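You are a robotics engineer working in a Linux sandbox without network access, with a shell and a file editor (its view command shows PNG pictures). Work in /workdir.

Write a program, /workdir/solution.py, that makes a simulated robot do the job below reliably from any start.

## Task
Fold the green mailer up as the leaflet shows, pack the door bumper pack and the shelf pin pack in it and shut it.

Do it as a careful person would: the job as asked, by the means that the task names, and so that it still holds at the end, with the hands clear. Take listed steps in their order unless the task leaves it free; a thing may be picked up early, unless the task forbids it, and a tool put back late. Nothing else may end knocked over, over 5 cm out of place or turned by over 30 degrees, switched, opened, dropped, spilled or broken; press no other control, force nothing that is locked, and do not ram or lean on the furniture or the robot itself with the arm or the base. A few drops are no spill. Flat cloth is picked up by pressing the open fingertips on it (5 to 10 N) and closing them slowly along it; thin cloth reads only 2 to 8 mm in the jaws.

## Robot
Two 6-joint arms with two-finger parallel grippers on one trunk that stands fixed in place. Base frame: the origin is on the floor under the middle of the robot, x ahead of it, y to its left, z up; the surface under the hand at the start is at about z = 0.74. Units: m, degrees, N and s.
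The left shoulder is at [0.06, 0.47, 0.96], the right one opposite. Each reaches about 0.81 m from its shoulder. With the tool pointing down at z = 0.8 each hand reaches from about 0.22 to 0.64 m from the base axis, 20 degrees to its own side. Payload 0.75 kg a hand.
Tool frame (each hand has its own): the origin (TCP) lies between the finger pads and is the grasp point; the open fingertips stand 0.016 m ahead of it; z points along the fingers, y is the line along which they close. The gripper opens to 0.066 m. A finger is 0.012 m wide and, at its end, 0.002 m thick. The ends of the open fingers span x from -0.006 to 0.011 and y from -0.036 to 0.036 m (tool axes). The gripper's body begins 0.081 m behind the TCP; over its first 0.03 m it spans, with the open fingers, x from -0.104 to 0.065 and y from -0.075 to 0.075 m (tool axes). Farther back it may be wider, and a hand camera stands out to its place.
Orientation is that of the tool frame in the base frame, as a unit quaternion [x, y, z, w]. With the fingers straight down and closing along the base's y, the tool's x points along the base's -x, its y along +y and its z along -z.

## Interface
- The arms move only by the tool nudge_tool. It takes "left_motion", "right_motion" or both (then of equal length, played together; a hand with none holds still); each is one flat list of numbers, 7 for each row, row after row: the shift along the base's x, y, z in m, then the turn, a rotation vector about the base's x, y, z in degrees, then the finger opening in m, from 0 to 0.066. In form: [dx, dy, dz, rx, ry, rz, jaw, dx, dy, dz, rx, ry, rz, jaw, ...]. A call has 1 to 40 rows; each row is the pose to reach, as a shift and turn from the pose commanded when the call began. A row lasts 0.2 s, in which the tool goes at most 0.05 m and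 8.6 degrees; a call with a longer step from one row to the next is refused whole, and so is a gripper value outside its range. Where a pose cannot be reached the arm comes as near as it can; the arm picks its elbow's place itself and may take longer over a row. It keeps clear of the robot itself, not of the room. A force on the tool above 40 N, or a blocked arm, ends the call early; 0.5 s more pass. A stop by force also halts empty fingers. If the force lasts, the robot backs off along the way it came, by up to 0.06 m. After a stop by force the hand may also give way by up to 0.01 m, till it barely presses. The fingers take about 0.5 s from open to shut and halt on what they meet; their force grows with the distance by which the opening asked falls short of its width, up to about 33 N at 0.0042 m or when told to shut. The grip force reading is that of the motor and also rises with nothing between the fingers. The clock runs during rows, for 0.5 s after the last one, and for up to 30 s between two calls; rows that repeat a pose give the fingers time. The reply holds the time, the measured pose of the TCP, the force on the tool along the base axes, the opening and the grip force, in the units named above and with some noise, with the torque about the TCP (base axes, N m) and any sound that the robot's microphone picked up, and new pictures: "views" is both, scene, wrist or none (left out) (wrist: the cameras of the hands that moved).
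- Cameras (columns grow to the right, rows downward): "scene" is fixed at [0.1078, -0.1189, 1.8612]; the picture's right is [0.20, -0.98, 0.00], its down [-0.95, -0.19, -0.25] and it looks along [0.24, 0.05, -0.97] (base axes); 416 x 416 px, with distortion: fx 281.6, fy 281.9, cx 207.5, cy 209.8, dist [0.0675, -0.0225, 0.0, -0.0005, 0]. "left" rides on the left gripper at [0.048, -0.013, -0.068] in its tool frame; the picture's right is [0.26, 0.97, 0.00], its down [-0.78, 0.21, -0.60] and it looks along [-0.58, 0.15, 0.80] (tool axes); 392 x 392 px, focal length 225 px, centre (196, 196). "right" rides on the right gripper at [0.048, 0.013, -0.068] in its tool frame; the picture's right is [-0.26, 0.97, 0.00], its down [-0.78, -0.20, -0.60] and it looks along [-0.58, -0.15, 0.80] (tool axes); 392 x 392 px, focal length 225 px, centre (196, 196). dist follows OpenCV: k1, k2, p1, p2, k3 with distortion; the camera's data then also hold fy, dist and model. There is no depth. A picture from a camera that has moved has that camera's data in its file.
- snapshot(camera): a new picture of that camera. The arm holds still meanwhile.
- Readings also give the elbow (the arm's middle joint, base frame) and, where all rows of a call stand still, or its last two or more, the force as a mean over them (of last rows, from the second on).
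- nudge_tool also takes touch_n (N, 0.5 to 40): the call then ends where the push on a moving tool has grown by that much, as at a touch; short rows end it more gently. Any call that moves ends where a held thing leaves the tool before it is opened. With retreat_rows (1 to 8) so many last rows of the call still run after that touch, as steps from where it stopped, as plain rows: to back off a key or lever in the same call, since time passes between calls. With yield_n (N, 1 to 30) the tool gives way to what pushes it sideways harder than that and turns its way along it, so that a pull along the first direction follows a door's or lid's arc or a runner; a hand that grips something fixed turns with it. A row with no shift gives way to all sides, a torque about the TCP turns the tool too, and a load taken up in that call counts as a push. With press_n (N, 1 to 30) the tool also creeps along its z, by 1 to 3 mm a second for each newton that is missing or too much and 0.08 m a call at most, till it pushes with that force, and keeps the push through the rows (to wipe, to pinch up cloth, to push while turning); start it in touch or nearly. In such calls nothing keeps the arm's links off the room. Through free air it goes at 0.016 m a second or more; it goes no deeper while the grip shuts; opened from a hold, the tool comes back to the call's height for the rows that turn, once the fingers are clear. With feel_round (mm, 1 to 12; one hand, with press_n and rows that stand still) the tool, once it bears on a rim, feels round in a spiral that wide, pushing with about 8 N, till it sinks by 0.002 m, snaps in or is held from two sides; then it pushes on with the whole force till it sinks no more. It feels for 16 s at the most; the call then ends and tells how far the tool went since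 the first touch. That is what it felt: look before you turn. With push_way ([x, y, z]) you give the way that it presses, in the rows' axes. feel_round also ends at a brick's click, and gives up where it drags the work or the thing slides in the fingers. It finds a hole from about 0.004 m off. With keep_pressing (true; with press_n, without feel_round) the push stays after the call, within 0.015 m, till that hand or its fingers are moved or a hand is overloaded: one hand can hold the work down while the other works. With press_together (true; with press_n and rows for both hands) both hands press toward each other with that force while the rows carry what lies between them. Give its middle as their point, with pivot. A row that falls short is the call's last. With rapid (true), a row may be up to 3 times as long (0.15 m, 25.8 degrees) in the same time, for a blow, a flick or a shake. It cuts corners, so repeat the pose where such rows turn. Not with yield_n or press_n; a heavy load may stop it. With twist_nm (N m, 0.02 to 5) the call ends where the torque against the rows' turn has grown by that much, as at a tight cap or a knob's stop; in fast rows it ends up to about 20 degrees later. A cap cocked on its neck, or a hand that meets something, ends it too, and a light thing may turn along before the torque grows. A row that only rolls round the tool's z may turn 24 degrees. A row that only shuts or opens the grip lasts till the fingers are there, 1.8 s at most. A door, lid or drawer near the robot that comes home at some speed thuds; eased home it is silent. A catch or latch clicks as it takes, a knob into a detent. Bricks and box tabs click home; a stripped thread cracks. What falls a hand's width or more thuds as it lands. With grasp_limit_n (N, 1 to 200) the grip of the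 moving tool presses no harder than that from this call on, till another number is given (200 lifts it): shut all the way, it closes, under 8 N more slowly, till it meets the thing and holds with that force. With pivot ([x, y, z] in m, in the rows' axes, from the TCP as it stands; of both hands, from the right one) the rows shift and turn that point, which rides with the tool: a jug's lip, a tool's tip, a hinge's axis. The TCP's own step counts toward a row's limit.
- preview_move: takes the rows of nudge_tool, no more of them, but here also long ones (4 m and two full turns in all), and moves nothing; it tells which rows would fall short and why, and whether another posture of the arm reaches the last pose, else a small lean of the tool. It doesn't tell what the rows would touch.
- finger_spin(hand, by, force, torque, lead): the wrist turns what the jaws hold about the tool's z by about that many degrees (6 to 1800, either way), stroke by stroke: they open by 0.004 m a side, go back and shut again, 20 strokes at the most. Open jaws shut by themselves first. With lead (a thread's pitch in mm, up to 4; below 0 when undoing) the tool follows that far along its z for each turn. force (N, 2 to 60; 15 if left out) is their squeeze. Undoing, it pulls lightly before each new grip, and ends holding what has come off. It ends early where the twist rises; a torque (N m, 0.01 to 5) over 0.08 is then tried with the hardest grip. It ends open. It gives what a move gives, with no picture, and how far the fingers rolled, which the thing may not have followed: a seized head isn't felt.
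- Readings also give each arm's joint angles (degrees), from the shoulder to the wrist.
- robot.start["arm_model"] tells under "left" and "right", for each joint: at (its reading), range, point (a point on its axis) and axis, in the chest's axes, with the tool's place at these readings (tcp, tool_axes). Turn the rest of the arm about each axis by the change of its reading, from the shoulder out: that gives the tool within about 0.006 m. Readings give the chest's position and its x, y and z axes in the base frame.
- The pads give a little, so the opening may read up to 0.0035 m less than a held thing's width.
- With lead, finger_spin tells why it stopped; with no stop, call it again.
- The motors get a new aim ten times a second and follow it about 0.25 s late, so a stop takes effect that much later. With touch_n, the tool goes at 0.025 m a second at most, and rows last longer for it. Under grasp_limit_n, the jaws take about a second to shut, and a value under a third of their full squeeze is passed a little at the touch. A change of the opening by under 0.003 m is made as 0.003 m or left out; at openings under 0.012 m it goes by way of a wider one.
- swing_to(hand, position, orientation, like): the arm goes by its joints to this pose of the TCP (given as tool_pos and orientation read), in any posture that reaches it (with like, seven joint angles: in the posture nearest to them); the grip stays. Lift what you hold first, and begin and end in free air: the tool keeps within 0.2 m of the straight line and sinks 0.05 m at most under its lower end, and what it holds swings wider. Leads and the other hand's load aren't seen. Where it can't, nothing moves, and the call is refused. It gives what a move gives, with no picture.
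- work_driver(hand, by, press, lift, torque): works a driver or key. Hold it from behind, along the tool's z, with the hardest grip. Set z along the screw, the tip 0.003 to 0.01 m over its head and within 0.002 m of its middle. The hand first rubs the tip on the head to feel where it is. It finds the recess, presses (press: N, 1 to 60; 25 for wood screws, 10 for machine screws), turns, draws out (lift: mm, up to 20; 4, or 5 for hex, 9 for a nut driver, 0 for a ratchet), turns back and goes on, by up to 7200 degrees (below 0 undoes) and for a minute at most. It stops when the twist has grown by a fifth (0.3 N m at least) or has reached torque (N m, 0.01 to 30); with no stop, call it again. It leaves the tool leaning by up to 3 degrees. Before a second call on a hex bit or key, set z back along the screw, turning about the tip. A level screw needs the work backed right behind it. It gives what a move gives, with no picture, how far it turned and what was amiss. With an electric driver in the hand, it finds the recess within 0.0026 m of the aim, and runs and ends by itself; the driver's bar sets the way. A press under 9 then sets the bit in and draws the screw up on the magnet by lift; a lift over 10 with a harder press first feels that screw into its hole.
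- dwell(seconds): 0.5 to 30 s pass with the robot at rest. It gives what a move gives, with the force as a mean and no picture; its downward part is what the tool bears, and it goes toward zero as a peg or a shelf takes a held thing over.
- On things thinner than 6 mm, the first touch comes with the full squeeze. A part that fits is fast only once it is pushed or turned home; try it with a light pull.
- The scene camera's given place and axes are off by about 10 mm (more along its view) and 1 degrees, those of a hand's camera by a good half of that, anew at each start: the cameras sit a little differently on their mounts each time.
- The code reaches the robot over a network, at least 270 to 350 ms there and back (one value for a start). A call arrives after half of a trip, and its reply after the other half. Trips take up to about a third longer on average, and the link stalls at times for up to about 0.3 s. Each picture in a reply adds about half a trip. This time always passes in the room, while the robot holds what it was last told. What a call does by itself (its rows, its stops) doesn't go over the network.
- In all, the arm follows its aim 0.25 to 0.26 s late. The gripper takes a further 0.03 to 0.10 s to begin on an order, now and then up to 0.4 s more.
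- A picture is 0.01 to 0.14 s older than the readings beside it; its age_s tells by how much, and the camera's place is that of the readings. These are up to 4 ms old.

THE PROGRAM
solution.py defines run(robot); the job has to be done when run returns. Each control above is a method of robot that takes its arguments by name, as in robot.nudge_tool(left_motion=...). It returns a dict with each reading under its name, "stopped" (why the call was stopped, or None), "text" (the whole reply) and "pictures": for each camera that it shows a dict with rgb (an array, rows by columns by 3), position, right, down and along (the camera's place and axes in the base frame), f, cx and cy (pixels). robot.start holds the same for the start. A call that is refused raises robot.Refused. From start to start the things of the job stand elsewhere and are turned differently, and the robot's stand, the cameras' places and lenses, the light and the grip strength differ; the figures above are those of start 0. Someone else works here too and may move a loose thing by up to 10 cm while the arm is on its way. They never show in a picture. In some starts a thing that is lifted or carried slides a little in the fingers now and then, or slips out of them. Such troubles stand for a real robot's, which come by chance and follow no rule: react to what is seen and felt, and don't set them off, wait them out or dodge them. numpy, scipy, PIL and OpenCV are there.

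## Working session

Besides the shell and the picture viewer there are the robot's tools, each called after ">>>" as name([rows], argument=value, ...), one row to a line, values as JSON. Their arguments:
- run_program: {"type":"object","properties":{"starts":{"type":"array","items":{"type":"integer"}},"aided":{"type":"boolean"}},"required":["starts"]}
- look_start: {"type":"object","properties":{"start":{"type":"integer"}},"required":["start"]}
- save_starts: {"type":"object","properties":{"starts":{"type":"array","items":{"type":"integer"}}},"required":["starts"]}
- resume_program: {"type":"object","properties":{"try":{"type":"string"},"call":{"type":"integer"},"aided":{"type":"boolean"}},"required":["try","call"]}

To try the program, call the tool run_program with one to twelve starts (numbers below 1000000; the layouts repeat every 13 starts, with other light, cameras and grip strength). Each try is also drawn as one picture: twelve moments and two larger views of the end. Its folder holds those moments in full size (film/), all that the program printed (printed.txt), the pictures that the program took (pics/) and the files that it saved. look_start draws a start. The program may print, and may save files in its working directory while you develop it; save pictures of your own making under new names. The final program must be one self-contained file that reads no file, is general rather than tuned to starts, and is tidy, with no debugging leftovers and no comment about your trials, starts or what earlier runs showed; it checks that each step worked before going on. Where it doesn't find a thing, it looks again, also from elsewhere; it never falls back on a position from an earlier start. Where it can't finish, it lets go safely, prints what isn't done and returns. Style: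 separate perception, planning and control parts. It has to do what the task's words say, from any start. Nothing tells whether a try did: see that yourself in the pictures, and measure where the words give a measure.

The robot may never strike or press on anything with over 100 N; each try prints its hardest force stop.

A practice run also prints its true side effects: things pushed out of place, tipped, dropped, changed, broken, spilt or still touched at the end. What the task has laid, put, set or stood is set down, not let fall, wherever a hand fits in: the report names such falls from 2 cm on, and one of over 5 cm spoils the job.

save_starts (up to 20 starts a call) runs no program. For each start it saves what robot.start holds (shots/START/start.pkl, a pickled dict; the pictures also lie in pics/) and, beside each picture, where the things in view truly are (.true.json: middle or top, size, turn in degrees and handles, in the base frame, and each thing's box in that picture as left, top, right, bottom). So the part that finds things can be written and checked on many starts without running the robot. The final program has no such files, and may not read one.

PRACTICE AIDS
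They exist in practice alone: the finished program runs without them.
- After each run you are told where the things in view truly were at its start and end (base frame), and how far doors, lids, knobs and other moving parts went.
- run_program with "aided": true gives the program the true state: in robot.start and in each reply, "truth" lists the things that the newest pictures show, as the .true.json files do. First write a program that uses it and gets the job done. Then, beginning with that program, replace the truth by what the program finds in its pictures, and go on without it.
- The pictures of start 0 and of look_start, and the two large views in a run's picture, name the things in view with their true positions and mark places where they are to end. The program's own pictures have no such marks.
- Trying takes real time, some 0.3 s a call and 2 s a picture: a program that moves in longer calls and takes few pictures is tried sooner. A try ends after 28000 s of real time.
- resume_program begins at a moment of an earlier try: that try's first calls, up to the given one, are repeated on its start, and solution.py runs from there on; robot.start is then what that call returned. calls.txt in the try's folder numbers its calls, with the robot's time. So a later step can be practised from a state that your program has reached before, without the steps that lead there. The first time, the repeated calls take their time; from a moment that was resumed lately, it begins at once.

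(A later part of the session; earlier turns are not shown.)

```bash
cd /workdir; cat src/d_see.py
```

```text
# ======================================================================= perception

def square(size):
    return np.ones((size, size), np.uint8)


class Camera:
    """A pinhole camera: its place, its axes (right, down, along) as columns, and its lens."""

    def __init__(self, place, axes, focal, centre):
        self.place, self.axes, self.focal, self.centre = place, axes, focal, centre

    def moved(self, pivot, rotation, shift):
        return Camera(pivot + rotation @ (self.place - pivot) + shift, rotation @ self.axes, self.focal, self.centre)

    def pixels(self, points):
        """Picture coordinates, counted from the picture's corner."""
        local = (points - self.place) @ self.axes
        return local[..., :2] / np.maximum(local[..., 2:], 1.0) * self.focal + self.centre

    def on_level(self, pixels, height):
        rays = np.c_[(pixels - self.centre) / self.focal, np.ones(len(pixels))] @ self.axes.T
        return self.place + rays * (height - self.place[2]) / np.minimum(rays[:, 2:], -1e-3)

    def fill(self, canvas, points, colour):
        """Paints the convex figure that these points span; what is too near is cut off."""
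        depth = (points - self.place) @ self.axes[:, 2] - 10
        if depth.min() < 0:
            near, far = depth < 0, depth >= 0
            share = depth[far, None] / (depth[far, None] - depth[near])
            cuts = points[far, None] + share[..., None] * (points[near] - points[far, None])
            points = np.r_[points[far], cuts.reshape(-1, 3)]
        if len(points) > 2:
            spots = self.pixels(points) * len(canvas) / (2 * self.centre[1]) - 0.5
            cv2.fillConvexPoly(canvas, cv2.convexHull(np.round(16 * spots).astype(np.int32)), colour, shift=4)


def card_share(rgb, greenness):
    """How much of each pixel is card. `greenness` (0 on the table, 1 on card) is blind to shade but favours the
    brighter side of an edge, so along edges the share comes from the green excess of the pixels around."""
    red, green, blue = np.moveaxis(cv2.GaussianBlur(rgb.astype(np.float32), (0, 0), 0.5), 2, 0)
    excess, smooth = green - np.maximum(red, blue), cv2.GaussianBlur(greenness, (0, 0), 0.7)
    sure, bare = (smooth > 0.6).astype(np.float32), (smooth < 0.25).astype(np.float32)
    nearby = lambda image: cv2.GaussianBlur(image, (0, 0), 1.8)
    high, low = (nearby(excess * mask) / (nearby(mask) + 1e-6) for mask in (sure, bare))
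    share = np.clip((excess - low) / np.maximum(high - low, 5), 0, 1)
    edge = (nearby(sure) > 0.02) & (nearby(bare) > 0.02)
    return np.maximum(np.clip((greenness - 0.2) / 0.6, 0, 1), share * edge).astype(np.float32)


class View:
    """A picture of a hand's camera, or of the scene camera, sorted into card, packs and the robot's own dark parts."""

    def __init__(self, picture, hand=None, q=None):
        self.hand, self.q = hand, q
        axes = Rotation.from_matrix(np.c_[picture['right'], picture['down'], picture['along']]).as_matrix()
        self.as_read = Camera(1000 * np.array(picture['position']), axes, picture['f'],
                              np.array([picture['cx'], picture['cy']], float))
        red, green, blue = np.moveaxis(np.log(picture['rgb'].astype(np.float32) + 6), 2, 0)
        tint = green - np.maximum(red, blue)
        smooth, light = cv2.GaussianBlur(tint, (0, 0), 1.2), np.maximum(red, green)
        bright = light > np.percentile(light, 95) - 0.75
        card = np.percentile(np.r_[smooth[bright & (smooth > 0.15)], [0.25] * 200], 35)
        table = np.median(np.r_[smooth[bright & (smooth < 0.05)], [-0.07] * 200])
        pale = np.percentile(np.r_[light[smooth > 0.15], [np.percentile(light, 95) - 0.3] * 200], 85)
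        self.card = card_share(picture['rgb'], (tint - table) / (card - table))
        warmth = cv2.GaussianBlur(np.minimum(red, green) - blue, (0, 0), 0.8)
        wood = np.median(np.r_[warmth[bright & (smooth < 0.05)], [0.2] * 200])
        self.packs = {'door bumper pack': (warmth < min(wood, 0.2) - 0.5) & (blue > green),
                      'shelf pin pack': (warmth > wood + 0.45) & (np.abs(red - green - 0.05 + table) < 0.2)}
        robot = ((light < pale - 0.3) & (smooth < 0.75 * card)).astype(np.uint8)
        hidden = robot | np.any(list(self.packs.values()), 0)
        self.clear = 1 - cv2.dilate(cv2.morphologyEx(hidden, cv2.MORPH_OPEN, square(5)), square(7)).astype(np.float32)

    def camera(self, calibration):
        """The camera where it truly was."""
        (tcp, axes), (tip, true_axes) = forward(self.hand, self.q), calibration.tip(self.q)
        camera = self.as_read.moved(tcp, true_axes @ axes.T, tip - TCP_TO_TIP * true_axes[:, 2] - tcp)
        return camera.moved(camera.place, turn(true_axes @ calibration.tilt), true_axes @ calibration.mount)


def beside_fingers(views):
    """The part of a camera's picture that the open fingers leave free, from views of many places."""
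    fingers = (np.mean([view.clear for view in views], 0) < 0.55).astype(np.uint8)
    return 1 - cv2.morphologyEx(fingers, cv2.MORPH_OPEN, square(9)).astype(np.float32)


def far_to_near(corners, normals, eye):
    """An order of the panels in which none hides a later one."""
    middles = np.array([points.mean(0) for points in corners])
    toward = normals * np.sign(((eye - middles) * normals).sum(1))[:, None]
    heights = [points @ toward.T - (middles * toward).sum(1) for points in corners]
    lowest, highest = np.array([h.min(0) for h in heights]), np.array([h.max(0) for h in heights])
    hides, left, order = np.minimum(-lowest.T, highest), list(range(len(corners))), []
    while left:
        order.append(left.pop(int(np.maximum(hides[np.ix_(left, left)] - 1, 0).sum(1).argmin())))
    return order


def paint_mailer(canvas, camera, mailer):
    """Paints the mailer as the camera should see it: its faces white, its cut edges black."""
    names = [name for name in PANELS if not mailer.covered(name)]
    corners = [mailer.corners(name) for name in names]
    normals = np.array([mailer.pose(name)[0][:, 2] for name in names])
    for i in far_to_near(corners, normals, camera.place):
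        name, points = names[i], corners[i]
        lift = normals[i] * np.sign((camera.place - points[0]) @ normals[i]) * CARD / 2
        camera.fill(canvas, np.r_[points + lift, points - lift], 255)
        if len(CUT_SIDES[name]):
            rim = points[CUT_SIDES[name]]
            facing = np.cross(rim[:, 1] - rim[:, 0], normals[i])
            facing *= np.sign(((rim[:, 0] - points.mean(0)) * facing).sum(1))[:, None]
            for side in rim[((camera.place - rim[:, 0]) * facing).sum(1) > 0]:
                camera.fill(canvas, np.r_[side + lift, side - lift], 0)
            camera.fill(canvas, points + lift, 255)
        for slot, hand in SLOTS if name == 'base' else ():
            if not mailer.locked(hand):
                camera.fill(canvas, slot @ mailer.pose(name)[0].T + mailer.pose(name)[1] + lift, 0)


class Match:
    """Compares what was seen in some pictures with paintings of a model."""

    def __init__(self, seen, weights, paint):
        self.seen, self.weights, self.paint = seen, weights, paint
        self.shrunk = {}

    def gap(self, model, shrink, blur):
        """Blurred difference between painting and pictures, at a `shrink`th of their size."""
        size = len(self.seen[0]) // shrink
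        small = lambda image: cv2.resize(image, (size, size), interpolation=cv2.INTER_AREA)
        if shrink not in self.shrunk:
            self.shrunk[shrink] = [(small(s * w), small(w)) for s, w in zip(self.seen, self.weights)]
        gaps = []
        for i, (seen, weight) in enumerate(self.shrunk[shrink]):
            canvas = np.zeros((3 * size, 3 * size), np.uint8)
            self.paint(canvas, i, model)
            gaps.append(cv2.GaussianBlur(small(canvas) * weight / 255 - seen, (0, 0), blur).ravel())
        return np.concatenate(gaps) * shrink

    def cost(self, model, shrink=2):
        """About how many pixels differ."""
        return shrink * float(np.abs(self.gap(model, shrink, 0.8)).sum())

    def refine(self, build, values, steps, spread, stages=((4, 2.0), (2, 1.5), (2, 0.8), (1, 1.0))):
        """Gauss-Newton from coarse to fine, on the numbers from which `build` makes the model. `steps` move an edge
        by a pixel or so; `spread` is how far each number may lie from its first value. Gives the model and how much
        the pictures tell about the numbers."""
        first, values, prior = np.array(values, float), np.array(values, float), np.diag(np.asarray(spread) ** -2.0)
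        for shrink, blur in stages:
            gap_at, reach = lambda v: self.gap(build(v), shrink, blur), np.asarray(steps) * shrink * blur
            slopes = np.array([(gap_at(values + e) - gap_at(values - e)) / np.float32(2 * e.sum()) for e in np.diag(reach)])
            told, gap = slopes @ slopes.T / 4, gap_at(values)
            for _ in range(6):
                change = -np.linalg.solve(told + prior, slopes @ gap / 4 + prior @ (values - first))
                change /= max(1, np.abs(change / reach).max() / 2.5)
                trial = gap_at(values + change)
                if trial @ trial > gap @ gap:
                    break
                values, gap = values + change, trial
                if np.abs(change / reach).max() < 0.05:
                    break
        return build(values), told


def card_match(views, paint):
    return Match([view.card for view in views], [view.clear for view in views], paint)


def mailer_match(views, calibrations):
    cameras = [view.camera(calibrations[view.hand]) for view in views]
    return card_match(views, lambda canvas, i, mailer: paint_mailer(canvas, cameras[i], mailer))


def find_blank(views, calibrations):
    """Rough place of the flat blank: slides and turns its outline over a plan of the table."""
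    cell, corner, size = 6.0, np.array([-100.0, -600.0]), 200
    grid = np.dstack([*(corner[:, None, None] + cell * np.mgrid[:size, :size]), np.full((size, size), TABLE)])
    votes, count = np.zeros((size, size), np.float32), 0.5
    for view in views:
        camera = view.camera(calibrations[view.hand])
        spots = camera.pixels(grid).astype(np.float32)
        clear = cv2.remap(view.clear, spots, None, cv2.INTER_LINEAR)
        votes, count = votes + clear * (2 * cv2.remap(view.card, spots, None, cv2.INTER_LINEAR) - 1), count + clear
    best = []
    for yaw in range(-180, 180, 4):
        stencil, flat = np.zeros((111, 111), np.float32), Mailer(0, 0, yaw)
        for name in PANELS:
            cv2.fillConvexPoly(stencil, np.round(flat.corners(name)[:, 1::-1] / cell + 55).astype(np.int32), 1)
        score = cv2.filter2D(votes / count, -1, stencil, borderType=cv2.BORDER_CONSTANT) / stencil.sum()
        best.append((score.max(), *(corner + cell * np.array(np.unravel_index(score.argmax(), score.shape))), yaw))
    return Mailer(*max(best)[1:]) if max(best)[0] > 0.35 else None


def shapes(part):
    """The ways in which a part of the mailer may stand, each as the angles of its creases."""
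    hand, kind = part.split()[0], part.split()[-1]
    if kind == 'side':
        raised = [(outer, outer / 3) for outer in range(0, 91, 10)]
        return [side_angles(hand, *pair) for pair in [*raised, *product(range(30, 81, 10), (75, 95, 115)), (90, 180)]]
    spans = {'back': {'back': range(0, 101, 10), 'lid': range(-45, 16, 15)},
             'lid': {'lid': range(-45, 91, 9), 'tuck': range(0, 106, 15)},
             'ear': {part: range(-40, 121, 10)}}.get(kind, {part: range(0, 111, 10)})
    return [dict(zip(spans, angles)) for angles in product(*spans.values())]


def track(views, calibrations, mailer, choices=(), drift=15.0):
    """Fits the mailer's place and its bent creases to the views. Each of the `choices` lists shapes of one part, of
    which the best is taken first. Gives the mailer and the share of the card in view that it does not explain."""
    match = mailer_match(views, calibrations)
    loose = {name for choice in choices for name in choice[0] if not name.endswith(('top', 'inner'))}
    for stages in (((8, 2.0), (4, 2.0))[drift < 8:], ((4, 1.5), (4, 0.8)), ((4, 0.8), (2, 1.0), (1, 1.0))):
        for choice in choices:
            mailer = min([mailer] + [mailer.folded(angles) for angles in choice], key=match.cost)
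        names = [name for name in CREASES if (name in loose or mailer[name]) and not mailer.fixed(name)]
        names = names if stages[-1][1] < 2 else []
        mailer, _ = match.refine(
            lambda v, rest=mailer: rest.placed(*v[:3]).folded(dict(zip(names, v[3:]))),
            [*mailer.place, *(mailer[name] for name in names)],
            [1, 1, 0.4, *(0.4 if name in ('back', 'lid') else 1 for name in names)],
            [drift, drift, drift / 2, *(20 if name in loose else 4 for name in names)], stages)
    return mailer, match.cost(mailer) / (1 + sum((view.card * view.clear).sum() for view in views))


def search(views, calibrations, mailer):
    """Rough place of a mailer that has been pushed away."""
    match, shifts = mailer_match(views, calibrations), range(-120, 121, 30)
    return min((mailer.placed(*(mailer.place + change)) for change in product(shifts, shifts, range(-40, 41, 20))),
               key=lambda guess: match.cost(guess, 8))


def pack_blobs(name, view):
    """Outlines of the patches that have the colour of that pack, the largest first."""
    mask = cv2.morphologyEx(view.packs[name].astype(np.uint8), cv2.MORPH_CLOSE, square(5))
    blobs = cv2.findContours(cv2.morphologyEx(mask, cv2.MORPH_OPEN, square(3)), cv2.RETR_EXTERNAL, cv2.CHAIN_APPROX_SIMPLE)[0]
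    return sorted(map(cv2.convexHull, blobs), key=cv2.contourArea, reverse=True)


def glimpse(name, views):
    """Rough place on the table of as much of the pack as one of the views shows; None if none does."""
    for view in views:
        for blob in pack_blobs(name, view):
            outline = view.as_read.on_level(blob[:, 0] + 0.5, TABLE + 12)[:, :2].astype(np.float32)
            x, y = cv2.minAreaRect(outline)[0]
            if 300 < cv2.contourArea(outline) < 16000 and 160 < x < 720 and abs(y) < 680:
                return np.array([x, y, TABLE])
    return None


def find_pack(name, views, calibrations, floor=TABLE):
    """The pack of that name as it lies on a level, from the views that show it best; None if none does."""
    found, (length, width, height) = [], Pack.SIZES[name]
    for view in views:
        for blob in pack_blobs(name, view)[:1]:
            camera = view.camera(calibrations[view.hand])
            outline = camera.on_level(blob[:, 0] + 0.5, floor + height * 0.7)[:, :2].astype(np.float32)
            share = cv2.contourArea(outline) / (length * width)
            if 0.45 < share < 2.4 and cv2.contourArea(blob) > 150:
                seen = cv2.fillConvexPoly(np.zeros_like(view.card), blob, 1)
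                found.append((cv2.contourArea(blob) * min(share, 1) ** 3, cv2.minAreaRect(outline)[0], camera, seen,
                              np.maximum(view.clear, cv2.dilate(seen, square(9)))))
    if not found:
        return None
    _, middles, cameras, seen, weights = zip(*sorted(found, key=lambda item: -item[0])[:2])
    match = Match(seen, weights, lambda canvas, i, pack: cameras[i].fill(canvas, pack.corners(), 255))
    build = lambda values: Pack(name, *values, floor)
    start = min(((*middles[0], yaw) for yaw in range(0, 180, 12)), key=lambda values: match.cost(build(values)))
    return match.refine(build, start, [1, 1, 2], [30, 30, 30])[0]


class Sighting:
    """The camera's pose against the flat blank in one view, and how well that view fixes it."""

    def __init__(self, view, calibration, mailer, rough):
        self.view, self.mailer, start = view, mailer, view.camera(calibration)
        green = np.argwhere(view.card * view.clear > 0.5)[::20, ::-1]
        self.pivot = np.median(start.on_level(np.r_[green, [start.centre]], TABLE), axis=0)
        placed = lambda values: start.moved(self.pivot, about(values[:3], 1), values[3:])
        match = card_match([view], lambda canvas, _, camera: paint_mailer(canvas, camera, mailer))
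        stages = ((8, 2.0), (8, 1.0), (4, 1.5), (4, 0.8), (2, 1.0)) if rough else ((2, 1.0), (1, 1.0), (1, 0.8))
        self.camera, told = match.refine(placed, np.zeros(6), [1.2, 1.2, 0.5, 1, 1, 2.5], [3, 3, 6, 30, 30, 12], stages)
        doubt = np.linalg.inv(told + 1e-4 * np.eye(6)) + np.diag([0.08, 0.08, 0.05, 0.3, 0.3, 0.3]) ** 2
        self.scale = np.linalg.cholesky(np.linalg.inv(doubt)).T

    def miss(self, calibration, mailer):
        """How far off this view is, in units of its doubt, with the arm so and the blank there."""
        camera = self.view.camera(calibration).moved(
            mailer.at(), about(Z, self.mailer.yaw - mailer.yaw), self.mailer.at() - mailer.at())
        spin = turn_between(self.camera.axes, camera.axes)
        shift = camera.place - self.camera.moved(self.pivot, turn(spin), 0).place
        return self.scale @ np.r_[np.degrees(spin), shift]


def calibrate(views, mailer):
    """Finds the errors of both arms and cameras, and the flat blank's place, from many views of it. Also gives how
    far each view disagrees, in units of its doubt."""
    spread = np.array([0.7, 0.5, 0.7, 2, 2, 2, 4, 4, 3, 4, 4, 9, 0.5, 0.5, 0.5])
    values = np.r_[np.zeros(30), mailer.place]
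    unpack = lambda v: ({hand: Calibration(hand, v[15 * i:15 * i + 15]) for i, hand in enumerate(HANDS)},
                        Mailer(*v[30:]))
    for rough in (True, False):
        calibrations, mailer = unpack(values)
        sightings = [Sighting(view, calibrations[view.hand], mailer, rough) for view in views]

        def misses(v):
            arms, blank_now = unpack(v)
            return np.concatenate([s.miss(arms[s.view.hand], blank_now) for s in sightings] + [v[:30] / np.tile(spread, 2)])
        for loss in ('soft_l1', 'cauchy'):
            values = least_squares(misses, values, loss=loss, f_scale=2.0, max_nfev=25).x
    return (*unpack(values), np.linalg.norm(misses(values)[:-30].reshape(-1, 6), axis=1))
```

```bash
cd /workdir; cat src/e_plan.py
```

```text
# ======================================================================= planning

class Goal:
    """A point on a hand's way. What is left out stays as it was; `push` is the force to exert."""

    def __init__(self, tip=None, axes=None, jaw=None, push=None):
        self.tip, self.axes, self.jaw, self.push = tip, axes, jaw, push

    def shifted(self, shift):
        return Goal(self.tip + shift, self.axes, self.jaw, self.push)


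WALL_PLACE, LID_PLACE = (412.0, 85.0, -78.0), (335.0, 35.0, -90.0)
BOX_PLACE, PACKING_PLACE = (361.0, 80.0, -91.0), (351.0, -8.0, -85.0)
PACK_OF = {'left': 'shelf pin pack', 'right': 'door bumper pack'}
PARKING = {'left': (340.0, 450.0), 'right': (360.0, -375.0)}
DOWN, GRASP_HEIGHT, GRASP_LEAN = tool_axes(-Z, -X), 5.0, 10.0
SURVEY = {
    'left': [(66, 4, 122, -52, 51, -31), (57, 6, 117, 15, 40, 42), (42, 5, 126, 72, 27, 18), (11, 21, 144, 114, 77, 1),
             (19, 49, 65, 65, 75, 110), (26, 50, 64, 48, 108, -18), (29, 55, 43, 18, 108, -58)],
    'right': [(81, 19, 113, -80, 61, -35), (31, 47, 65, 70, 72, 93), (24, 30, 113, 104, 61, 58), (53, 0, 126, 75, 24, 37),
              (54, 19, 116, 49, 27, 16), (35, 52, 64, 57, 90, 21), (38, 54, 35, 13, 107, -68)]}
FRONT_HOLD, LID_HOLD, CRANK_HOLD = (-21, 28, -0.73, 0.27, -14), (30, 187, 0.35, -0.4, -100), (-14, 7, 0.09, -0.37, 54)
FLAP_HOLD = (200, -15, 0.4, 0, -90)
EAR_CAMERA = {'front': -30, 'back': -50}
OVERFOLD = {'front': (150, 89, 162), 'back': (153, 84, 160), 'front ear': (147, 90, 165), 'back ear': (150, 90, 165),
            'tuck': (122, 71, 140), 'wing': (155, 91, 172)}
ASIDE = {'left': (-45, -4, -0.05, -0.02, 86), 'right': (42, -1, 0.14, -0.07, 86)}
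LOCK_HOLD = {'left': (-21, 4, -0.35, -0.04, 34), 'right': (25, 12, 0.31, -0.32, 130)}
WING_HOLD = {'left': (0, 33, 0, -0.37, 91), 'right': (31, 8, 0.28, -0.28, 112)}
CATCH_LEAN, SCOOP_LEAN, SCOOP_FORCE, HOLD_FORCE, DRAG_FORCE = 10.0, 24.0, 11.0, 25.0, 10.0
CLOSE, FAR = 210.0, 330.0
PACK_GRIP, CARD_GRIP, SEAT_GRIP, FULL_GRIP, SEAT_FORCE = 12.0, 18.0, 22.0, 200.0, 33.0
STIFFNESS, KEPT, TABLE_FRICTION = 0.035, 0.56, 0.72
CRANK = [(0, 0, 45, 0), (20, 3, 35, 5), (45, 5, 10, 12), (65, 0, -5, 15), (80, -12, -5, 18), (95, -22, -5, 20),
         (108, -30, 0, 22), (118, -36, 0, 24)]
SIDE_RISE = [(0, 0, 4, 36), (8, 12, 20, 36), (30, 24, 20, 30), (55, 40, 20, 24), (78, 56, 20, 24)]


def between(stages, count):
    """Rows of numbers that run evenly through the stages, `count` rows to each."""
    stages = np.array(stages, float)
    return [a + share * (b - a) for a, b in zip(stages, stages[1:]) for share in np.arange(1, count + 1) / count]


def leaning(toward, lean, camera_side):
    """Fingers down, with the wrist leaning that way."""
    return tool_axes(-Z * cosd(lean) - toward * sind(lean), camera_side)


def by_finger(point, axes, jaw, side, push=None):
    """The goal that puts the tip of the finger on that side at the point."""
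    return Goal(point - jaw / 2 * axes[:, 1] * np.sign(axes[:, 1] @ side), axes, jaw, push)


def outward(hand):
    return -SIDE[hand] * Y


def viewing(hand, target, toward, distance, camera_side=-X):
    """The open hand's camera looks at the target from that direction, past the fingertips."""
    ray = unit([-0.31, -0.08 * SIDE[hand], 0.95])
    axes = tool_axes(-toward, camera_side) @ tool_axes(ray, X).T
    return Goal(target + distance * unit(toward) - axes @ [48, 13 * SIDE[hand], -84], axes, OPEN, 0 * Z)


def overviews(mailer, hand, distance):
    """One camera looks from over the mailer and one from its front, each from its own side; the best poses first."""
    x, y, _ = np.clip(mailer.at(45 * SIDE[hand]), (280, -130, 0), (440, 220, 0))
    return [viewing(hand, np.array([x, y, TABLE + 30]), Z + more * (0.42 * outward(hand) - (0.48 if hand == 'left' else 0.08) * X), distance)
            for more in (1, 1.3, 1.7, 2.2)]


def close_ups(hand, spot, distance):
    """Poses that look at a spot on the table from above, or else more from the shoulder's side."""
    return [viewing(hand, spot, Z + lean * unit((SHOULDER[hand] - spot) * (1, 1, 0)), distance) for lean in (0.25, 0, 0.5, 0.8, 1.2, -0.3)]


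def search_spots(hand):
    return [np.array([x, 0, TABLE]) + y * outward(hand) for y in (330, 480, 170, 20) for x in (280, 450)]


def drag_route(mailer, place):
    """Places of the flat blank on its way: sideways first, so that the lid stays away from the table's back, and a
    little too far, as the fingers slip."""
    start = np.array([mailer.x, mailer.y, place[2] + wrap(mailer.yaw - place[2])])
    end = place + np.clip((place - start) * (0.15, 0.15, 0.5), (-12, -12, -10), (12, 12, 10))
    stages = [start, (min(start[0], end[0]), *end[1:]), end] if mailer.away(place) > 50 and end[0] > start[0] + 20 else [start, end]
    return [mailer] + [mailer.placed(*stage) for stage in between(stages, 6)]


def drag_ways(route, hand):
    """Shut fingers ride on the flat side wall, best where they stay well within reach. They trail the wrist, lest
    friction dig them in."""
    ways = []
    for (out, trail), right in product(((0.35, 0.3), (0.4, 0.15), (0.45, 0)), (122, 150, 200)):
        choices = [[mailer.at(right * SIDE[hand], back, CARD) for mailer in route] for back in (0, 15, -15, 30, -30, 45, -45)]
        spots = min(choices, key=lambda way: max(45, *(abs(spot[0] - 365) for spot in way)))
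        axes = tool_axes(-Z - out * outward(hand) - trail * X * max(unit(spots[-1] - spots[-2])[0], 0), -X)
        ways.append([Goal(spots[0], axes, 0)] + [Goal(end, axes, push=DRAG_FORCE * (TABLE_FRICTION * unit(end - start) - Z))
                                                 for start, end in zip(spots, spots[1:])])
    return ways


def wall_pinch(mailer, hand, jaw=None):
    """Fingers astride the standing front wall."""
    return Goal(mailer.frame('front').at(42, 22 * SIDE[hand]), leaning(SIDE[hand] * mailer.right, 8, SIDE[hand] * mailer.right), jaw)


def pack_grasps(pack, hand):
    """The ways to take a pack by its long sides, the easiest first; the later ones tilt away from the robot."""
    long_side = about(Z, pack.yaw) @ X
    long_side = long_side * np.sign(long_side @ (0.6 * outward(hand) - X) + 1e-9)
    return [Goal(pack.foot + max(GRASP_HEIGHT, 2.5 + OPEN / 2 * sind(tilt)) * Z,
                 about(long_side * np.sign(long_side[1]), tilt) @ leaning(-way * long_side, GRASP_LEAN, way * long_side), OPEN)
            for tilt in (0, 6, 10, 14) for way in (1, -1)]


def holding(mailer, right, back, lean_right, lean_back, camera):
    """Shut fingers on the base; the camera is turned by that angle from the right toward the back."""
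    return Goal(mailer.at(right, back, CARD), tool_axes(-mailer.way(lean_right, lean_back, 1),
                                                        mailer.way(cosd(camera), sind(camera))), 0)


def overfold(name, bent, angle):
    """How far to bend a crease so that it springs back to where it should stand; farther where it has been bent to
    `bent` before and stands at `angle` only."""
    first, rest, most = OVERFOLD[name.split(' ', 1)[-1]]
    if bent is None or angle < 0.35 * bent:
        return bent or first
    return min(bent + max(rest - angle, 0) / KEPT, most)


def crease_moment(name, angle):
    """What it takes, in N mm, to bend a fresh crease so far."""
    return STIFFNESS * PANELS[name].width * np.sign(angle) * min(abs(angle), 0.43 * abs(angle) + 7)


class Scoop:
    """Raises the edge of a flap that lies on the table, so that the open hand's outer finger gets under it."""

    def __init__(self, mailer, name, along, camera_side):
        self.name, self.along, self.camera_side = name, along, camera_side
        self.length, flat = PANELS[name].outline[:, 0].max(), mailer.folded(dict.fromkeys(CREASES, 0))
        self.flap, self.edge = flat.frame(name), mailer.frame(name).at(self.length, along)
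        self.gap = self.edge[2] - TABLE - CARD / 2

    def at(self, frame, beyond=0.0, off=-1.0, push=None, lean=SCOOP_LEAN, jaw=OPEN):
        """The fingertip so far beyond the edge of the flap, as it stands in that frame."""
        return by_finger(frame.at(self.length + beyond, self.along, off),
                         leaning(self.flap.out, lean, self.camera_side), jaw, self.flap.out, push)

    def start(self):
        return self.at(self.flap, 4, lean=CATCH_LEAN)

    def engage(self):
        """Slides over the table up to the edge, and presses against it."""
        return [self.at(self.flap, -1, push=-SCOOP_FORCE * self.flap.out - 3 * Z, lean=CATCH_LEAN)] + [Goal()] * 6

    def lift(self):
        """Friction carries the edge up, quickly lest it creep off, till the crease takes a set; the finger lets go."""
        way = [self.at(self.flap.bent(angle), -1, push=-SCOOP_FORCE * self.flap.out + Z * angle / 25, lean=CATCH_LEAN + angle / 4)
               for angle in (0, 3, 10, 20, 31, 42, 45, 45, 45)]
        return way + [self.at(self.flap.bent(40), 8, push=0 * Z), self.start().shifted(20 * Z)]

    def under(self, lean):
        """Down to the table, and in under the raised edge."""
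        return [self.at(self.flap, beyond, off, push, lean) for beyond, off, push in (
            (6, 8, 0 * Z), (4, 0, -Z), (-3, 0, -Z - 2 * self.flap.out))]

    def bending(self, frame, angle, depth, lean=SCOOP_LEAN, jaw=OPEN):
        """So deep under the flap, with the force that bends its crease so far."""
        return self.at(frame, -depth, -2, crease_moment(self.name, angle) / (self.length - depth) * frame.normal, lean, jaw)

    def overfolding(self, first, top):
        """The finger carries the flap round, while the other one draws in out of the holding hand's way."""
        return [self.bending(self.flap.bent(angle), angle, min(angle / 2.5, 16), jaw=np.interp(angle, [70, 110], [OPEN, 32]))
                for angle in np.r_[first:top:7, top]]


def wing_pinch(mailer, hand, back, lid, wing, tilt, depth=13.0, off=0.0, jaw=None, push=None):
    """Fingers on a lid wing, pointing at its crease, with the mailer folded so."""
    frame = mailer.folded({'back': back, 'lid': lid, hand + ' wing': wing}).frame(hand + ' wing')
    return Goal(frame.at(depth, 198, off), tool_axes(frame.way(-cosd(tilt), -sind(tilt)), -frame.along), jaw, push)


def crank(mailer, hand, back, lid, wing, tilt):
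    """The pinch on the wing, with the force that bends both creases and one that holds the base down."""
    force = (crease_moment('back', back) - crease_moment('lid', lid)) / PANELS['back'].outline[:, 0].max()
    push = mailer.frame('back', back).way(-np.interp(back, [30, 65, 85, 118, 135, 155], [0, 5, 14, 16, 10, 5.5]), 0, force)
    return wing_pinch(mailer, hand, back, lid, wing, tilt, push=push + 0.1 * SIDE[hand] * min(push[2], 0) * mailer.right)


def crank_stages(back, top):
    """Back wall, lid, wing and tilt of the hand, from the back wall's angle on up to `top`."""
    stages = np.array(CRANK + [(top, -36 - 0.8 * (top - 118), 0, 24)])
    return [[np.interp(angle, stages[:, 0], column) for column in stages.T] for angle in np.r_[back:top:4.0, top]]


def wing_entry(mailer, hand, stage):
    """With one finger under the wing, the hand shuts on it."""
    return [wing_pinch(mailer, hand, *stage, off=max(jaw / 2 - 3, 0), jaw=jaw, push=0 * Z)
            for jaw in (66, 66, 58, 48, 36, 24, 12, 0, 0, 0)]


def under_wing(mailer, hand, stage):
    """One finger goes under the wing of a lid that is off the table."""
    wing, axes = mailer.frame(hand + ' wing'), wing_pinch(mailer, hand, *stage).axes
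    return [by_finger(wing.at(out, 198, off), axes, OPEN, -wing.normal) for out, off in ((72, -7), (40, -5))]


def ear_push(mailer, hand, wall, angle, share):
    """Shut fingers behind an ear at that angle, with that share of the force that bends it so far."""
    name, end, side = '%s %s ear' % (hand, wall), 1 if wall == 'back' else -1, SIDE[hand]
    ear = mailer.frame(name, angle)
    up = mailer.way(side * np.interp(angle, [45, 150], [1.2, 0.8]), -end * np.interp(angle, [110, 155], [0, 0.22]), 1)
    return Goal(ear.at(47, 80 * end, -5), tool_axes(-up, mailer.way(side * cosd(EAR_CAMERA[wall]), sind(EAR_CAMERA[wall]))), 0,
                share * crease_moment(name, max(angle, 20)) / 47 * ear.normal)


def ear_way(mailer, hand, wall, top):
    """Comes from outside, gets behind an ear and pushes it round to that angle."""
    first = min(mailer['%s %s ear' % (hand, wall)], 60) - 24
    way = [ear_push(mailer, hand, wall, angle, np.clip((angle - first - 24) / 30, 0, 1)) for angle in np.r_[first:top:9, top]]
    return [way[0].shifted(mailer.way(SIDE[hand] * 40, 0, 25) * (first < 0))] + way


def ear_press(mailer, hand, wall, share, force):
    """Shut fingers on an ear's top edge, or on the side wall over it, that share of the way to where the ear stands
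    square and its wall upright."""
    name = '%s %s ear' % (hand, wall)
    square = {wall: 93, name: min(mailer[name], 90 - 0.5 * max(mailer[name] - 95, 0))}
    ear = mailer.folded({crease: mailer[crease] + share * (angle - mailer[crease]) for crease, angle in square.items()}).frame(name)
    height = 128.5 if mailer.locked(hand) else 123
    return Goal(ear.at(28, height if wall == 'back' else -height), leaning(outward(hand), 8, -outward(hand)), 0, -force * Z)


def side_folded(mailer, hand, outer, over):
    return mailer.folded(side_angles(hand, outer, over))


def straddle(mailer, hand, outer, over, radius, lean, jaw=None):
    """One fingertip on the inner side wall's outer face; the other, unless `jaw` is given, on the outer wall's."""
    folded = side_folded(mailer, hand, outer, over)
    point, wall = folded.frame(hand + ' inner').at(radius, 0, -CARD / 2), folded.frame(hand + ' outer')
    out = SIDE[hand] * mailer.right
    axes = about(mailer.right, 7) @ leaning(out, lean, -mailer.back)
    if jaw is None:
        jaw = (CARD / 2 + (point - wall.origin) @ wall.normal) / abs(axes[:, 1] @ wall.normal)
    return by_finger(point, axes, jaw, -out, -np.interp(outer + over, [140, 180, 225, 240], [0, 3, 3, 0]) * Z)


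def side_ways(mailer, hand):
    """The way that raises a side wall from where it stands and tips its inner wall into the box, and the way that turns
    that one on down. An inner wall that has been over before is left alone till it has passed over the ears."""
    outer, over, level = mailer[hand + ' outer'] - 6, mailer.over(hand) - 6, (86, 92, 47, 28)
    if mailer.locked(hand):
        return [[straddle(mailer, hand, 90, 175, 50, -3, 30)]] * 2
    if over > 55:
        rise = [(outer, min(over - 10, 82), 44, 28 + 0.8 * (86 - outer)), (84, 80, 47, 30), level]
        first = straddle(mailer, hand, *rise[0], OPEN)
        way = [first.shifted(-55 * first.axes[:, 2]), first]
    else:
        rise = [(outer, over, 48, 28, 56), (76, 60, 48, 28, 56), (*level, 62)]
        way = [straddle(mailer, hand, *rise[0])]
    stages = [level, (86, 105, 45, 22), (86.5, 126, 46.5, 12), (87, 148, 48, 2), (88, 156, 53, -3)]
    return (way + [straddle(mailer, hand, *row) for row in between(rise, 7)],
            [straddle(mailer, hand, *row) for row in between(stages, 5)])


def wall_grip(mailer, hand, lean):
    """Fingers on both faces of the doubled side wall, leaning in over the box by that angle."""
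    return straddle(mailer, hand, 90, 180, 48, -lean, 8)


def side_squeeze(mailer, hand, start, height, lean):
    """From `start`, the fingers shut on the side wall at that height. Meanwhile they lean in, so that the inner one
    lifts the tabs along the base and does not jam them."""
    shut, upright = wall_grip(mailer, hand, lean), wall_grip(mailer, hand, 0).axes
    end = np.r_[shut.tip[:2], height]
    return [Goal(start.tip + share * (end - start.tip), shut.axes, start.jaw + share * (8 - start.jaw), 0 * Z)
            for share in np.linspace(0.2, 1, 5)] + [Goal(end, jaw=0)] * 7 + [Goal(axes=upright)] * 3


def tuck_pinch(mailer, lid, tuck, depth=22.0, jaw=None):
    """The left hand's fingers on the tuck flap from the side, so deep, with lid and flap at those angles."""
    flap = mailer.folded({'lid': lid, 'tuck': tuck}).frame('tuck')
    return Goal(flap.at(35, depth - 87), tool_axes(flap.along, flap.out), jaw)


def wing_push(mailer, hand, angle, radius, play, share):
    """From the side: one fingertip on the outer face of a wing at that angle, with that share of the force that bends
    it; the other is `play` behind the lid, which gives way a little."""
    mailer = mailer.folded({'lid': mailer['lid'] + share * np.interp(angle, [0, 30, 60, 95], [0, 5, 5, 0])})
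    flat, wing = mailer.frame(hand + ' wing', 0), mailer.frame(hand + ' wing', angle)
    point = wing.at(radius, 186, -CARD / 2)
    jaw = np.clip((point - flat.origin) @ flat.normal + CARD / 2 + play, 12, OPEN)
    axes = tool_axes(flat.way(-1, 0, -np.interp(angle, [20, 120], [0.4, 0])), -flat.along)
    return by_finger(point, axes, jaw, flat.normal, -share * crease_moment(hand + ' wing', angle) / radius * max(sind(angle), 0) * flat.out)


def wing_ways(mailer, hand, top):
    """The way that folds a wing over to `top`, and the way back, slow enough that it does not snap open."""
    first, top = min(mailer[hand + ' wing'], 70) - 35, min(top, 166)
    return ([wing_push(mailer, hand, angle, 44, np.interp(angle, [110, 134], [20, 0]), 1) for angle in np.r_[first:top:8, top]],
            [wing_push(mailer, hand, angle, 41, 5, 0) for angle in np.arange(min(top, 160) - 4, 66, -6)])


def corner_grip(mailer, lid, tuck, play=0.0, out=0.0):
    """The left hand's fingers astride the crease between lid and tuck flap, always on the same two spots, so that they
    bend it by shutting. `play` takes the front finger off the flap, `out` takes both back from the crease."""
    folded = mailer.folded({'lid': lid, 'tuck': tuck})
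    point = folded.frame('lid').at(85, -60, -CARD / 2)
    across = folded.frame('tuck').at(32, -60, -CARD / 2) - point
    up, tilt = np.cross(unit(across), mailer.right), np.interp(lid, [-40, 10, 40, 56], [72, 52, 32, 22])
    axes = tool_axes(mailer.right * sind(tilt) - up * cosd(tilt), -mailer.right)
    return by_finger(point + (6 * sind(tilt) + out) * up, axes, min(np.linalg.norm(across) + play, OPEN), -across)


def tucking_way(mailer):
    """Pinches the tuck flap in and takes the lid down till the flap's edge is behind the front wall: quickly and ever
    tighter, as the fingers creep toward the crease."""
    stages = [(10, mailer['tuck']), (30, 104), (43, 122), (70, 128)]
    return [corner_grip(mailer, *row) for row in between(stages, 6)]


def lid_press(mailer, lid):
    """One finger of the left hand on the lid and the other in the air before it."""
    point, up = mailer.frame('lid', lid).at(85, -60, -CARD / 2), mailer.way(0, -sind(10), cosd(10))
    return by_finger(point + 2 * up, tool_axes(mailer.right * sind(22) - up * cosd(22), -mailer.right), OPEN, mailer.back)


def wall_press(mailer):
    """Open fingers on the top edge of the front wall, leaning out of the lid's way."""
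    return Goal(mailer.frame('front').at(64, 0, -0.5), leaning(-mailer.back, 17, mailer.back), 60)


def side_press(mailer):
    """Shut fingers on the top of the right side wall, leaning out of the lid's way."""
    return Goal(mailer.at(100.5, -53, 68), leaning(mailer.right, 35, -mailer.right), 0)


def pack_place(mailer, hand):
    """The grasp on the hand's pack where that is to lie in the box."""
    return Goal(mailer.at(35 * SIDE[hand], 4, CARD + GRASP_HEIGHT), leaning(-mailer.back, GRASP_LEAN, mailer.back))


def pack_route(mailer, hand):
    """A pack stays low till it is beside the box; then it goes over the side wall, in front of the lid's wing."""
    place = pack_place(mailer, hand)
    return [place.shifted(mailer.way(right * SIDE[hand], back, up))
            for right, back, up in ((165, -20, 20), (135, -26, 84), (0, -26, 84), (0, 0, 76))]


def in_box(mailer, pack):
    """Whether the pack lies on the base, out of the way of the wings and the tuck flap."""
    corners = pack.corners() - mailer.at()
    return np.abs(corners @ mailer.right).max() < 86 and -54 < (corners @ mailer.back).min() and (corners @ mailer.back).max() < 68
```

```bash
cd /workdir; cat src/f_ctl.py src/h_run.py
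```

```text
# ======================================================================= control

class Servo:
    """Aims one soft arm: learns its joints' friction, its sag and the offset of its command."""

    GIVE = np.radians([0.58, 0.225, 0.19, 0.68, 0.42, 3.0]) / 1000

    def __init__(self, hand, reply):
        self.hand, self.calibration = hand, Calibration(hand)
        self.model = np.r_[np.radians([0.17, 0.72, 0.43, 0.25, 0.2, 0.2]), np.ones(6), np.zeros(6)]
        self.doubt = np.diag(np.r_[np.radians([0.05, 0.15, 0.1, 0.08, 0.05, 0.05]), np.full(6, 0.2),
                                   np.zeros(6)] ** 2)
        self.jaw = OPEN
        self.read(reply)
        self.restart()

    def read(self, reply):
        self.q = read_joints(reply, self.hand)
        self.force = np.array(reply[self.hand + '_wrist_force'])
        self.opening = 1000 * reply[self.hand + '_opening']

    def restart(self):
        """Starts afresh from the readings: the arm hangs under its command, by a height known only roughly."""
        self.aim, self.way, self.push = self.q, np.zeros(6), np.zeros(3)
        self.command = forward(self.hand, self.q - 0.75 * weight_sag(self.hand, self.q))
        self.model[12:] = self.doubt[12:] = self.doubt[:, 12:] = 0
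        self.doubt[12:, 12:] = np.diag(np.r_[8, 8, 10, np.radians([1.5] * 3)] ** 2)

    def now(self):
        return self.calibration.tip(self.q)

    def aimed(self):
        return self.calibration.tip(self.aim)

    def miss(self):
        return self.now()[0] - self.aimed()[0]

    def _drift(self, q, way):
        """Linear map from the model to how far the joints come to rest off their command."""
        tcp, axes = forward(self.hand, q)
        slope = jacobian(self.hand, q, tcp)
        slope[3:] = axes.T @ slope[3:]
        return np.c_[-np.diag(way), np.diag(weight_sag(self.hand, q)), np.linalg.inv(slope)]

    def row(self, q, way, push):
        """The command that brings the joints to q, moving that way and pushing so."""
        tcp, axes = forward(self.hand, q)
        load = self.GIVE * (push @ jacobian(self.hand, q, tcp + TCP_TO_TIP * axes[:, 2])[:3])
        tcp, axes = forward(self.hand, q + load - self._drift(q, way)[:, :12] @ self.model[:12])
        return tcp - self.model[12:15], axes @ turn(-self.model[15:])

    def rows(self, path):
        """Commands for a path of (joints, jaw, push). Each joint's friction is made up for, but not while the hand
        pushes on the spot: there the joints would creep on."""
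        way, mark, last, rows = self.way, self.aim, self.aim, []
        for q, jaw, push in path:
            moves = np.abs(q - mark) > np.radians(0.04)
            way, mark = np.where(moves, np.sign(q - mark), way), np.where(moves, q, mark)
            if push.any() and np.abs(q - last).max() < 1e-5:
                way = np.zeros(6)
            rows.append((self.row(q, way, push), q, way, jaw, push))
            last = q
        return rows

    def learn(self, before):
        """Kalman update after a move through free air."""
        travel = np.abs(self.q - before)
        self.doubt[12:, 12:] += np.diag(np.r_[[1.0] * 3, np.radians([0.3] * 3)] ** 2) * min(travel.sum(), 1)
        slope = self._drift(self.q, self.way)
        noise = np.radians([0.11, 0.12, 0.15, 0.3, 0.15, 0.3]) + self.model[:6] * (travel < np.radians(0.08))
        gain = self.doubt @ slope.T @ np.linalg.inv(slope @ self.doubt @ slope.T + np.diag(noise ** 2))
        self.model = self.model + gain @ (self.q - self.aim)
        self.doubt = self.doubt - gain @ slope @ self.doubt
        self.aim = self.q


class Hands:
    """Moves both hands along ways of goals."""

    def __init__(self, robot):
        self.robot, self.reply, self.clicks = robot, robot.start, 0
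        self.servo = {hand: Servo(hand, robot.start) for hand in HANDS}

    def __getitem__(self, hand):
        return self.servo[hand]

    def path(self, hand, goals, step, by_joints):
        """Cuts a way into rows of (joints, jaw, push)."""
        servo = self.servo[hand]
        (tip, axes), q, jaw, push, path = servo.aimed(), servo.aim, servo.jaw, servo.push, []
        for goal in goals:
            end = tip if goal.tip is None else goal.tip
            end_axes = axes if goal.axes is None else goal.axes
            end_push = push if goal.push is None else np.asarray(goal.push, float)
            jaw = jaw if goal.jaw is None else goal.jaw
            end_q, spin = servo.calibration.joints_for(end, end_axes), turn_between(axes, end_axes)
            if end_q is None:
                raise Trouble('the %s hand cannot reach %s' % (hand, np.round(end)))
            swing = np.abs(end_q - q) @ [1, 1, 1, 0.5, 1, 0.5] if by_joints else np.linalg.norm(spin)
            count = max(1, int(np.ceil(max(np.linalg.norm(end - tip) / step, np.degrees(swing) / 5,
                                           np.linalg.norm(end_push - push) / 4) - 1e-6)))
            for share in np.arange(1, count + 1) / count:
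                between = q + share * (end_q - q) if by_joints else servo.calibration.joints_for(
                    tip + share * (end - tip), turn(share * spin) @ axes)
                if between is None:
                    raise Trouble('the %s hand cannot get to %s' % (hand, np.round(end)))
                path.append((between, jaw, push + share * (end_push - push)))
            tip, axes, q, push = end, end_axes, end_q, end_push
        return path

    def move(self, ways, step=5.0, free=False, by_joints=False, **options):
        """Plays the ways (hand: goals). Moves through free air end gently and are learnt from."""
        paths = {hand: self.path(hand, goals, step, by_joints) for hand, goals in ways.items()}
        before = {hand: self.servo[hand].q for hand in paths}
        for hand, path in paths.items():
            if free:
                start, (end, jaw, push) = path[-2][0] if len(path) > 1 else self.servo[hand].aim, path[-1]
                path[-1:] = [(end + share * (start - end), jaw, push) for share in (0.45, 0.15, 0)]
        self._follow(paths, options)
        for hand in paths if free else ():
            self.servo[hand].learn(before[hand])
        return self.reply

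    def reachable(self, hand, choices, above=0.0):
        """The first of the goals, or ways, that the hand reaches with some room to spare, also from so far above."""
        for choice in choices:
            postures = [self.servo[hand].calibration.joints_for(goal.tip + shift, goal.axes) for goal in np.ravel(choice)
                        for shift in (0, above * Z, 12 * unit((goal.tip - SHOULDER[hand]) * (1, 1, 0)))]
            if all(q is not None and shelf_gap(hand, q) > 22 for q in postures):
                return choice
        raise Trouble('the %s hand cannot reach %s' % (hand, np.round(np.ravel(choices[0])[0].tip)))

    def travel(self, goals):
        """By the joints, through free air, to one goal for each hand."""
        self.move({hand: [goal] for hand, goal in goals.items()}, 30, free=True, by_joints=True)

    def withdraw(self, hands, way=60 * Z, **options):
        """Stops pushing and backs off."""
        self.move({hand: [Goal(push=0 * Z), Goal(self.servo[hand].aimed()[0] + way)] for hand in hands}, 20,
                  free=True, **options)

    def approach(self, goals, above=100.0, gap=6.0):
        """Comes down to just over the goals."""
        self.travel({hand: goal.shifted(above * Z) for hand, goal in goals.items()})
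        for height, step in ((gap + 18, 25), (gap, 7)):
            self.move({hand: [goal.shifted(height * Z)] for hand, goal in goals.items()}, step, free=True)

    def press(self, goals, force, above=100.0):
        """Comes down on the goals and bears on them with that force."""
        self.approach(goals, above)
        self.move({hand: [goal, Goal(push=-force * Z)] for hand, goal in goals.items()}, 4)
        if max(abs(self.servo[hand].miss()[2]) for hand in goals) > 12:
            raise Trouble('a finger does not bear where it should')

    def back_off(self, hand, opening, grip):
        """After a mishap: stops pushing, sets the fingers, and leaves backward and upward as far as it reaches."""
        servo = self.servo[hand]
        tip, axes = servo.now()
        back = tip - axes[:, 2] * np.clip(TABLE + 200 - tip[2], 0, 70)
        for goal in (Goal(tip, axes, servo.jaw, 0 * Z), Goal(jaw=opening), Goal(back),
                     *(Goal(np.r_[back[:2], height]) for height in TABLE + np.array([110, 150, 190]) if height > back[2])):
            with suppress(Trouble):
                self.move({hand: [goal, Goal(), Goal()]}, 15, free=goal.jaw is None, grasp_limit_n=grip)

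    def insist(self, hand, times=2):
        """Where the card resists more or less than was reckoned, moves the aim on by what the hand falls short."""
        servo = self.servo[hand]
        goal = servo.aimed()[0]
        for _ in range(times):
            self.move({hand: [Goal(servo.aimed()[0] + 0.8 * (goal - servo.now()[0]))] + [Goal()] * 5})

    def dwell(self, seconds):
        self.reply = self.robot.dwell(seconds=seconds)
        for servo in self.servo.values():
            servo.read(self.reply)

    def view(self, hand):
        return View(self.robot.snapshot(camera=hand)['pictures'][hand], hand, self.servo[hand].q)

    def scene(self):
        return View(self.robot.snapshot(camera='scene')['pictures']['scene'])

    def calibrations(self):
        return {hand: servo.calibration for hand, servo in self.servo.items()}

    def _follow(self, paths, options, tries=3):
        """Plays the paths. A stop for which no moving hand's force is to blame slackens both hands: they take up
        their loads again and go on."""
        holds = {hand: (servo.aim, servo.jaw, servo.push) for hand, servo in self.servo.items()
                 if hand not in paths and servo.push.any()}
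        rows = {hand: self.servo[hand].rows(path) for hand, path in paths.items()}
        length = max(map(len, rows.values()))
        for first in range(0, length, 40):
            last = min(first + 40, length)
            why = self._play({hand: [part[min(i, len(part) - 1)] for i in range(first, last)]
                              for hand, part in rows.items()}, options if last == length else {})
            if why:
                break
        else:
            return
        stop = re.search(r'row (\d+) \((\w+) hand\)', why)
        if not (tries and stop and ('left the tool' in why or stop[2] in holds)):
            raise Trouble('a move was cut short: %s' % why)
        if holds:
            self._follow({hand: self._ramp(hand, row, (0.2, 0.4, 0.6, 0.8, 0.9)) for hand, row in holds.items()}, {}, 0)
        rests = {hand: path[min(max(first + int(stop[1]) - 2, 0), len(path) - 1):] for hand, path in paths.items()}
        self._follow({hand: self._ramp(hand, rest[0], (0.35, 0.7)) + rest for hand, rest in rests.items()}, options, tries - 1)

    def _ramp(self, hand, row, shares):
        """Rows that lead a slack hand toward that row."""
        start, (q, jaw, push) = self.servo[hand].aim, row
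        return [(start + min(2 * share, 1) * (q - start), jaw, share * push) for share in shares]

    def _play(self, rows, options):
        """One call of the robot. Gives the reason if it ended early."""
        motions = {}
        for hand, part in rows.items():
            tcp, axes = self.servo[hand].command
            motions[hand + '_motion'] = [float(value) for (end, end_axes), _, _, jaw, _ in part for value in np.r_[
                (end - tcp) / 1000, np.degrees(turn_between(axes, end_axes)), jaw / 1000]]
        try:
            self.reply = self.robot.nudge_tool(**motions, **options)
        except self.robot.Refused as refusal:
            raise Trouble('a move was refused: %s' % refusal)
        for hand, part in rows.items():
            servo = self.servo[hand]
            servo.command, servo.aim, servo.way, servo.jaw, servo.push = part[-1]
        self.clicks += self.reply.get('heard', '').count('click')
        why = self.reply['stopped'] or 'out of reach' * ('out of reach' in self.reply['text'])
        for hand, servo in self.servo.items():
            servo.read(self.reply)
            if self.reply['stopped'] or why and hand in rows:
                servo.restart()
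        return why
def run(robot):
    job = Job(robot)
    steps = job.steps()
    for number, (_, step) in enumerate(steps):
        try:
            step()
        except Trouble as trouble:
            with suppress(Trouble):
                job.let_go()
            print('Stopped, as %s. Not done: %s.' % (trouble, '; '.join(name for name, _ in steps[number:])))
            return
    print('The mailer is folded, packed and shut.')
```

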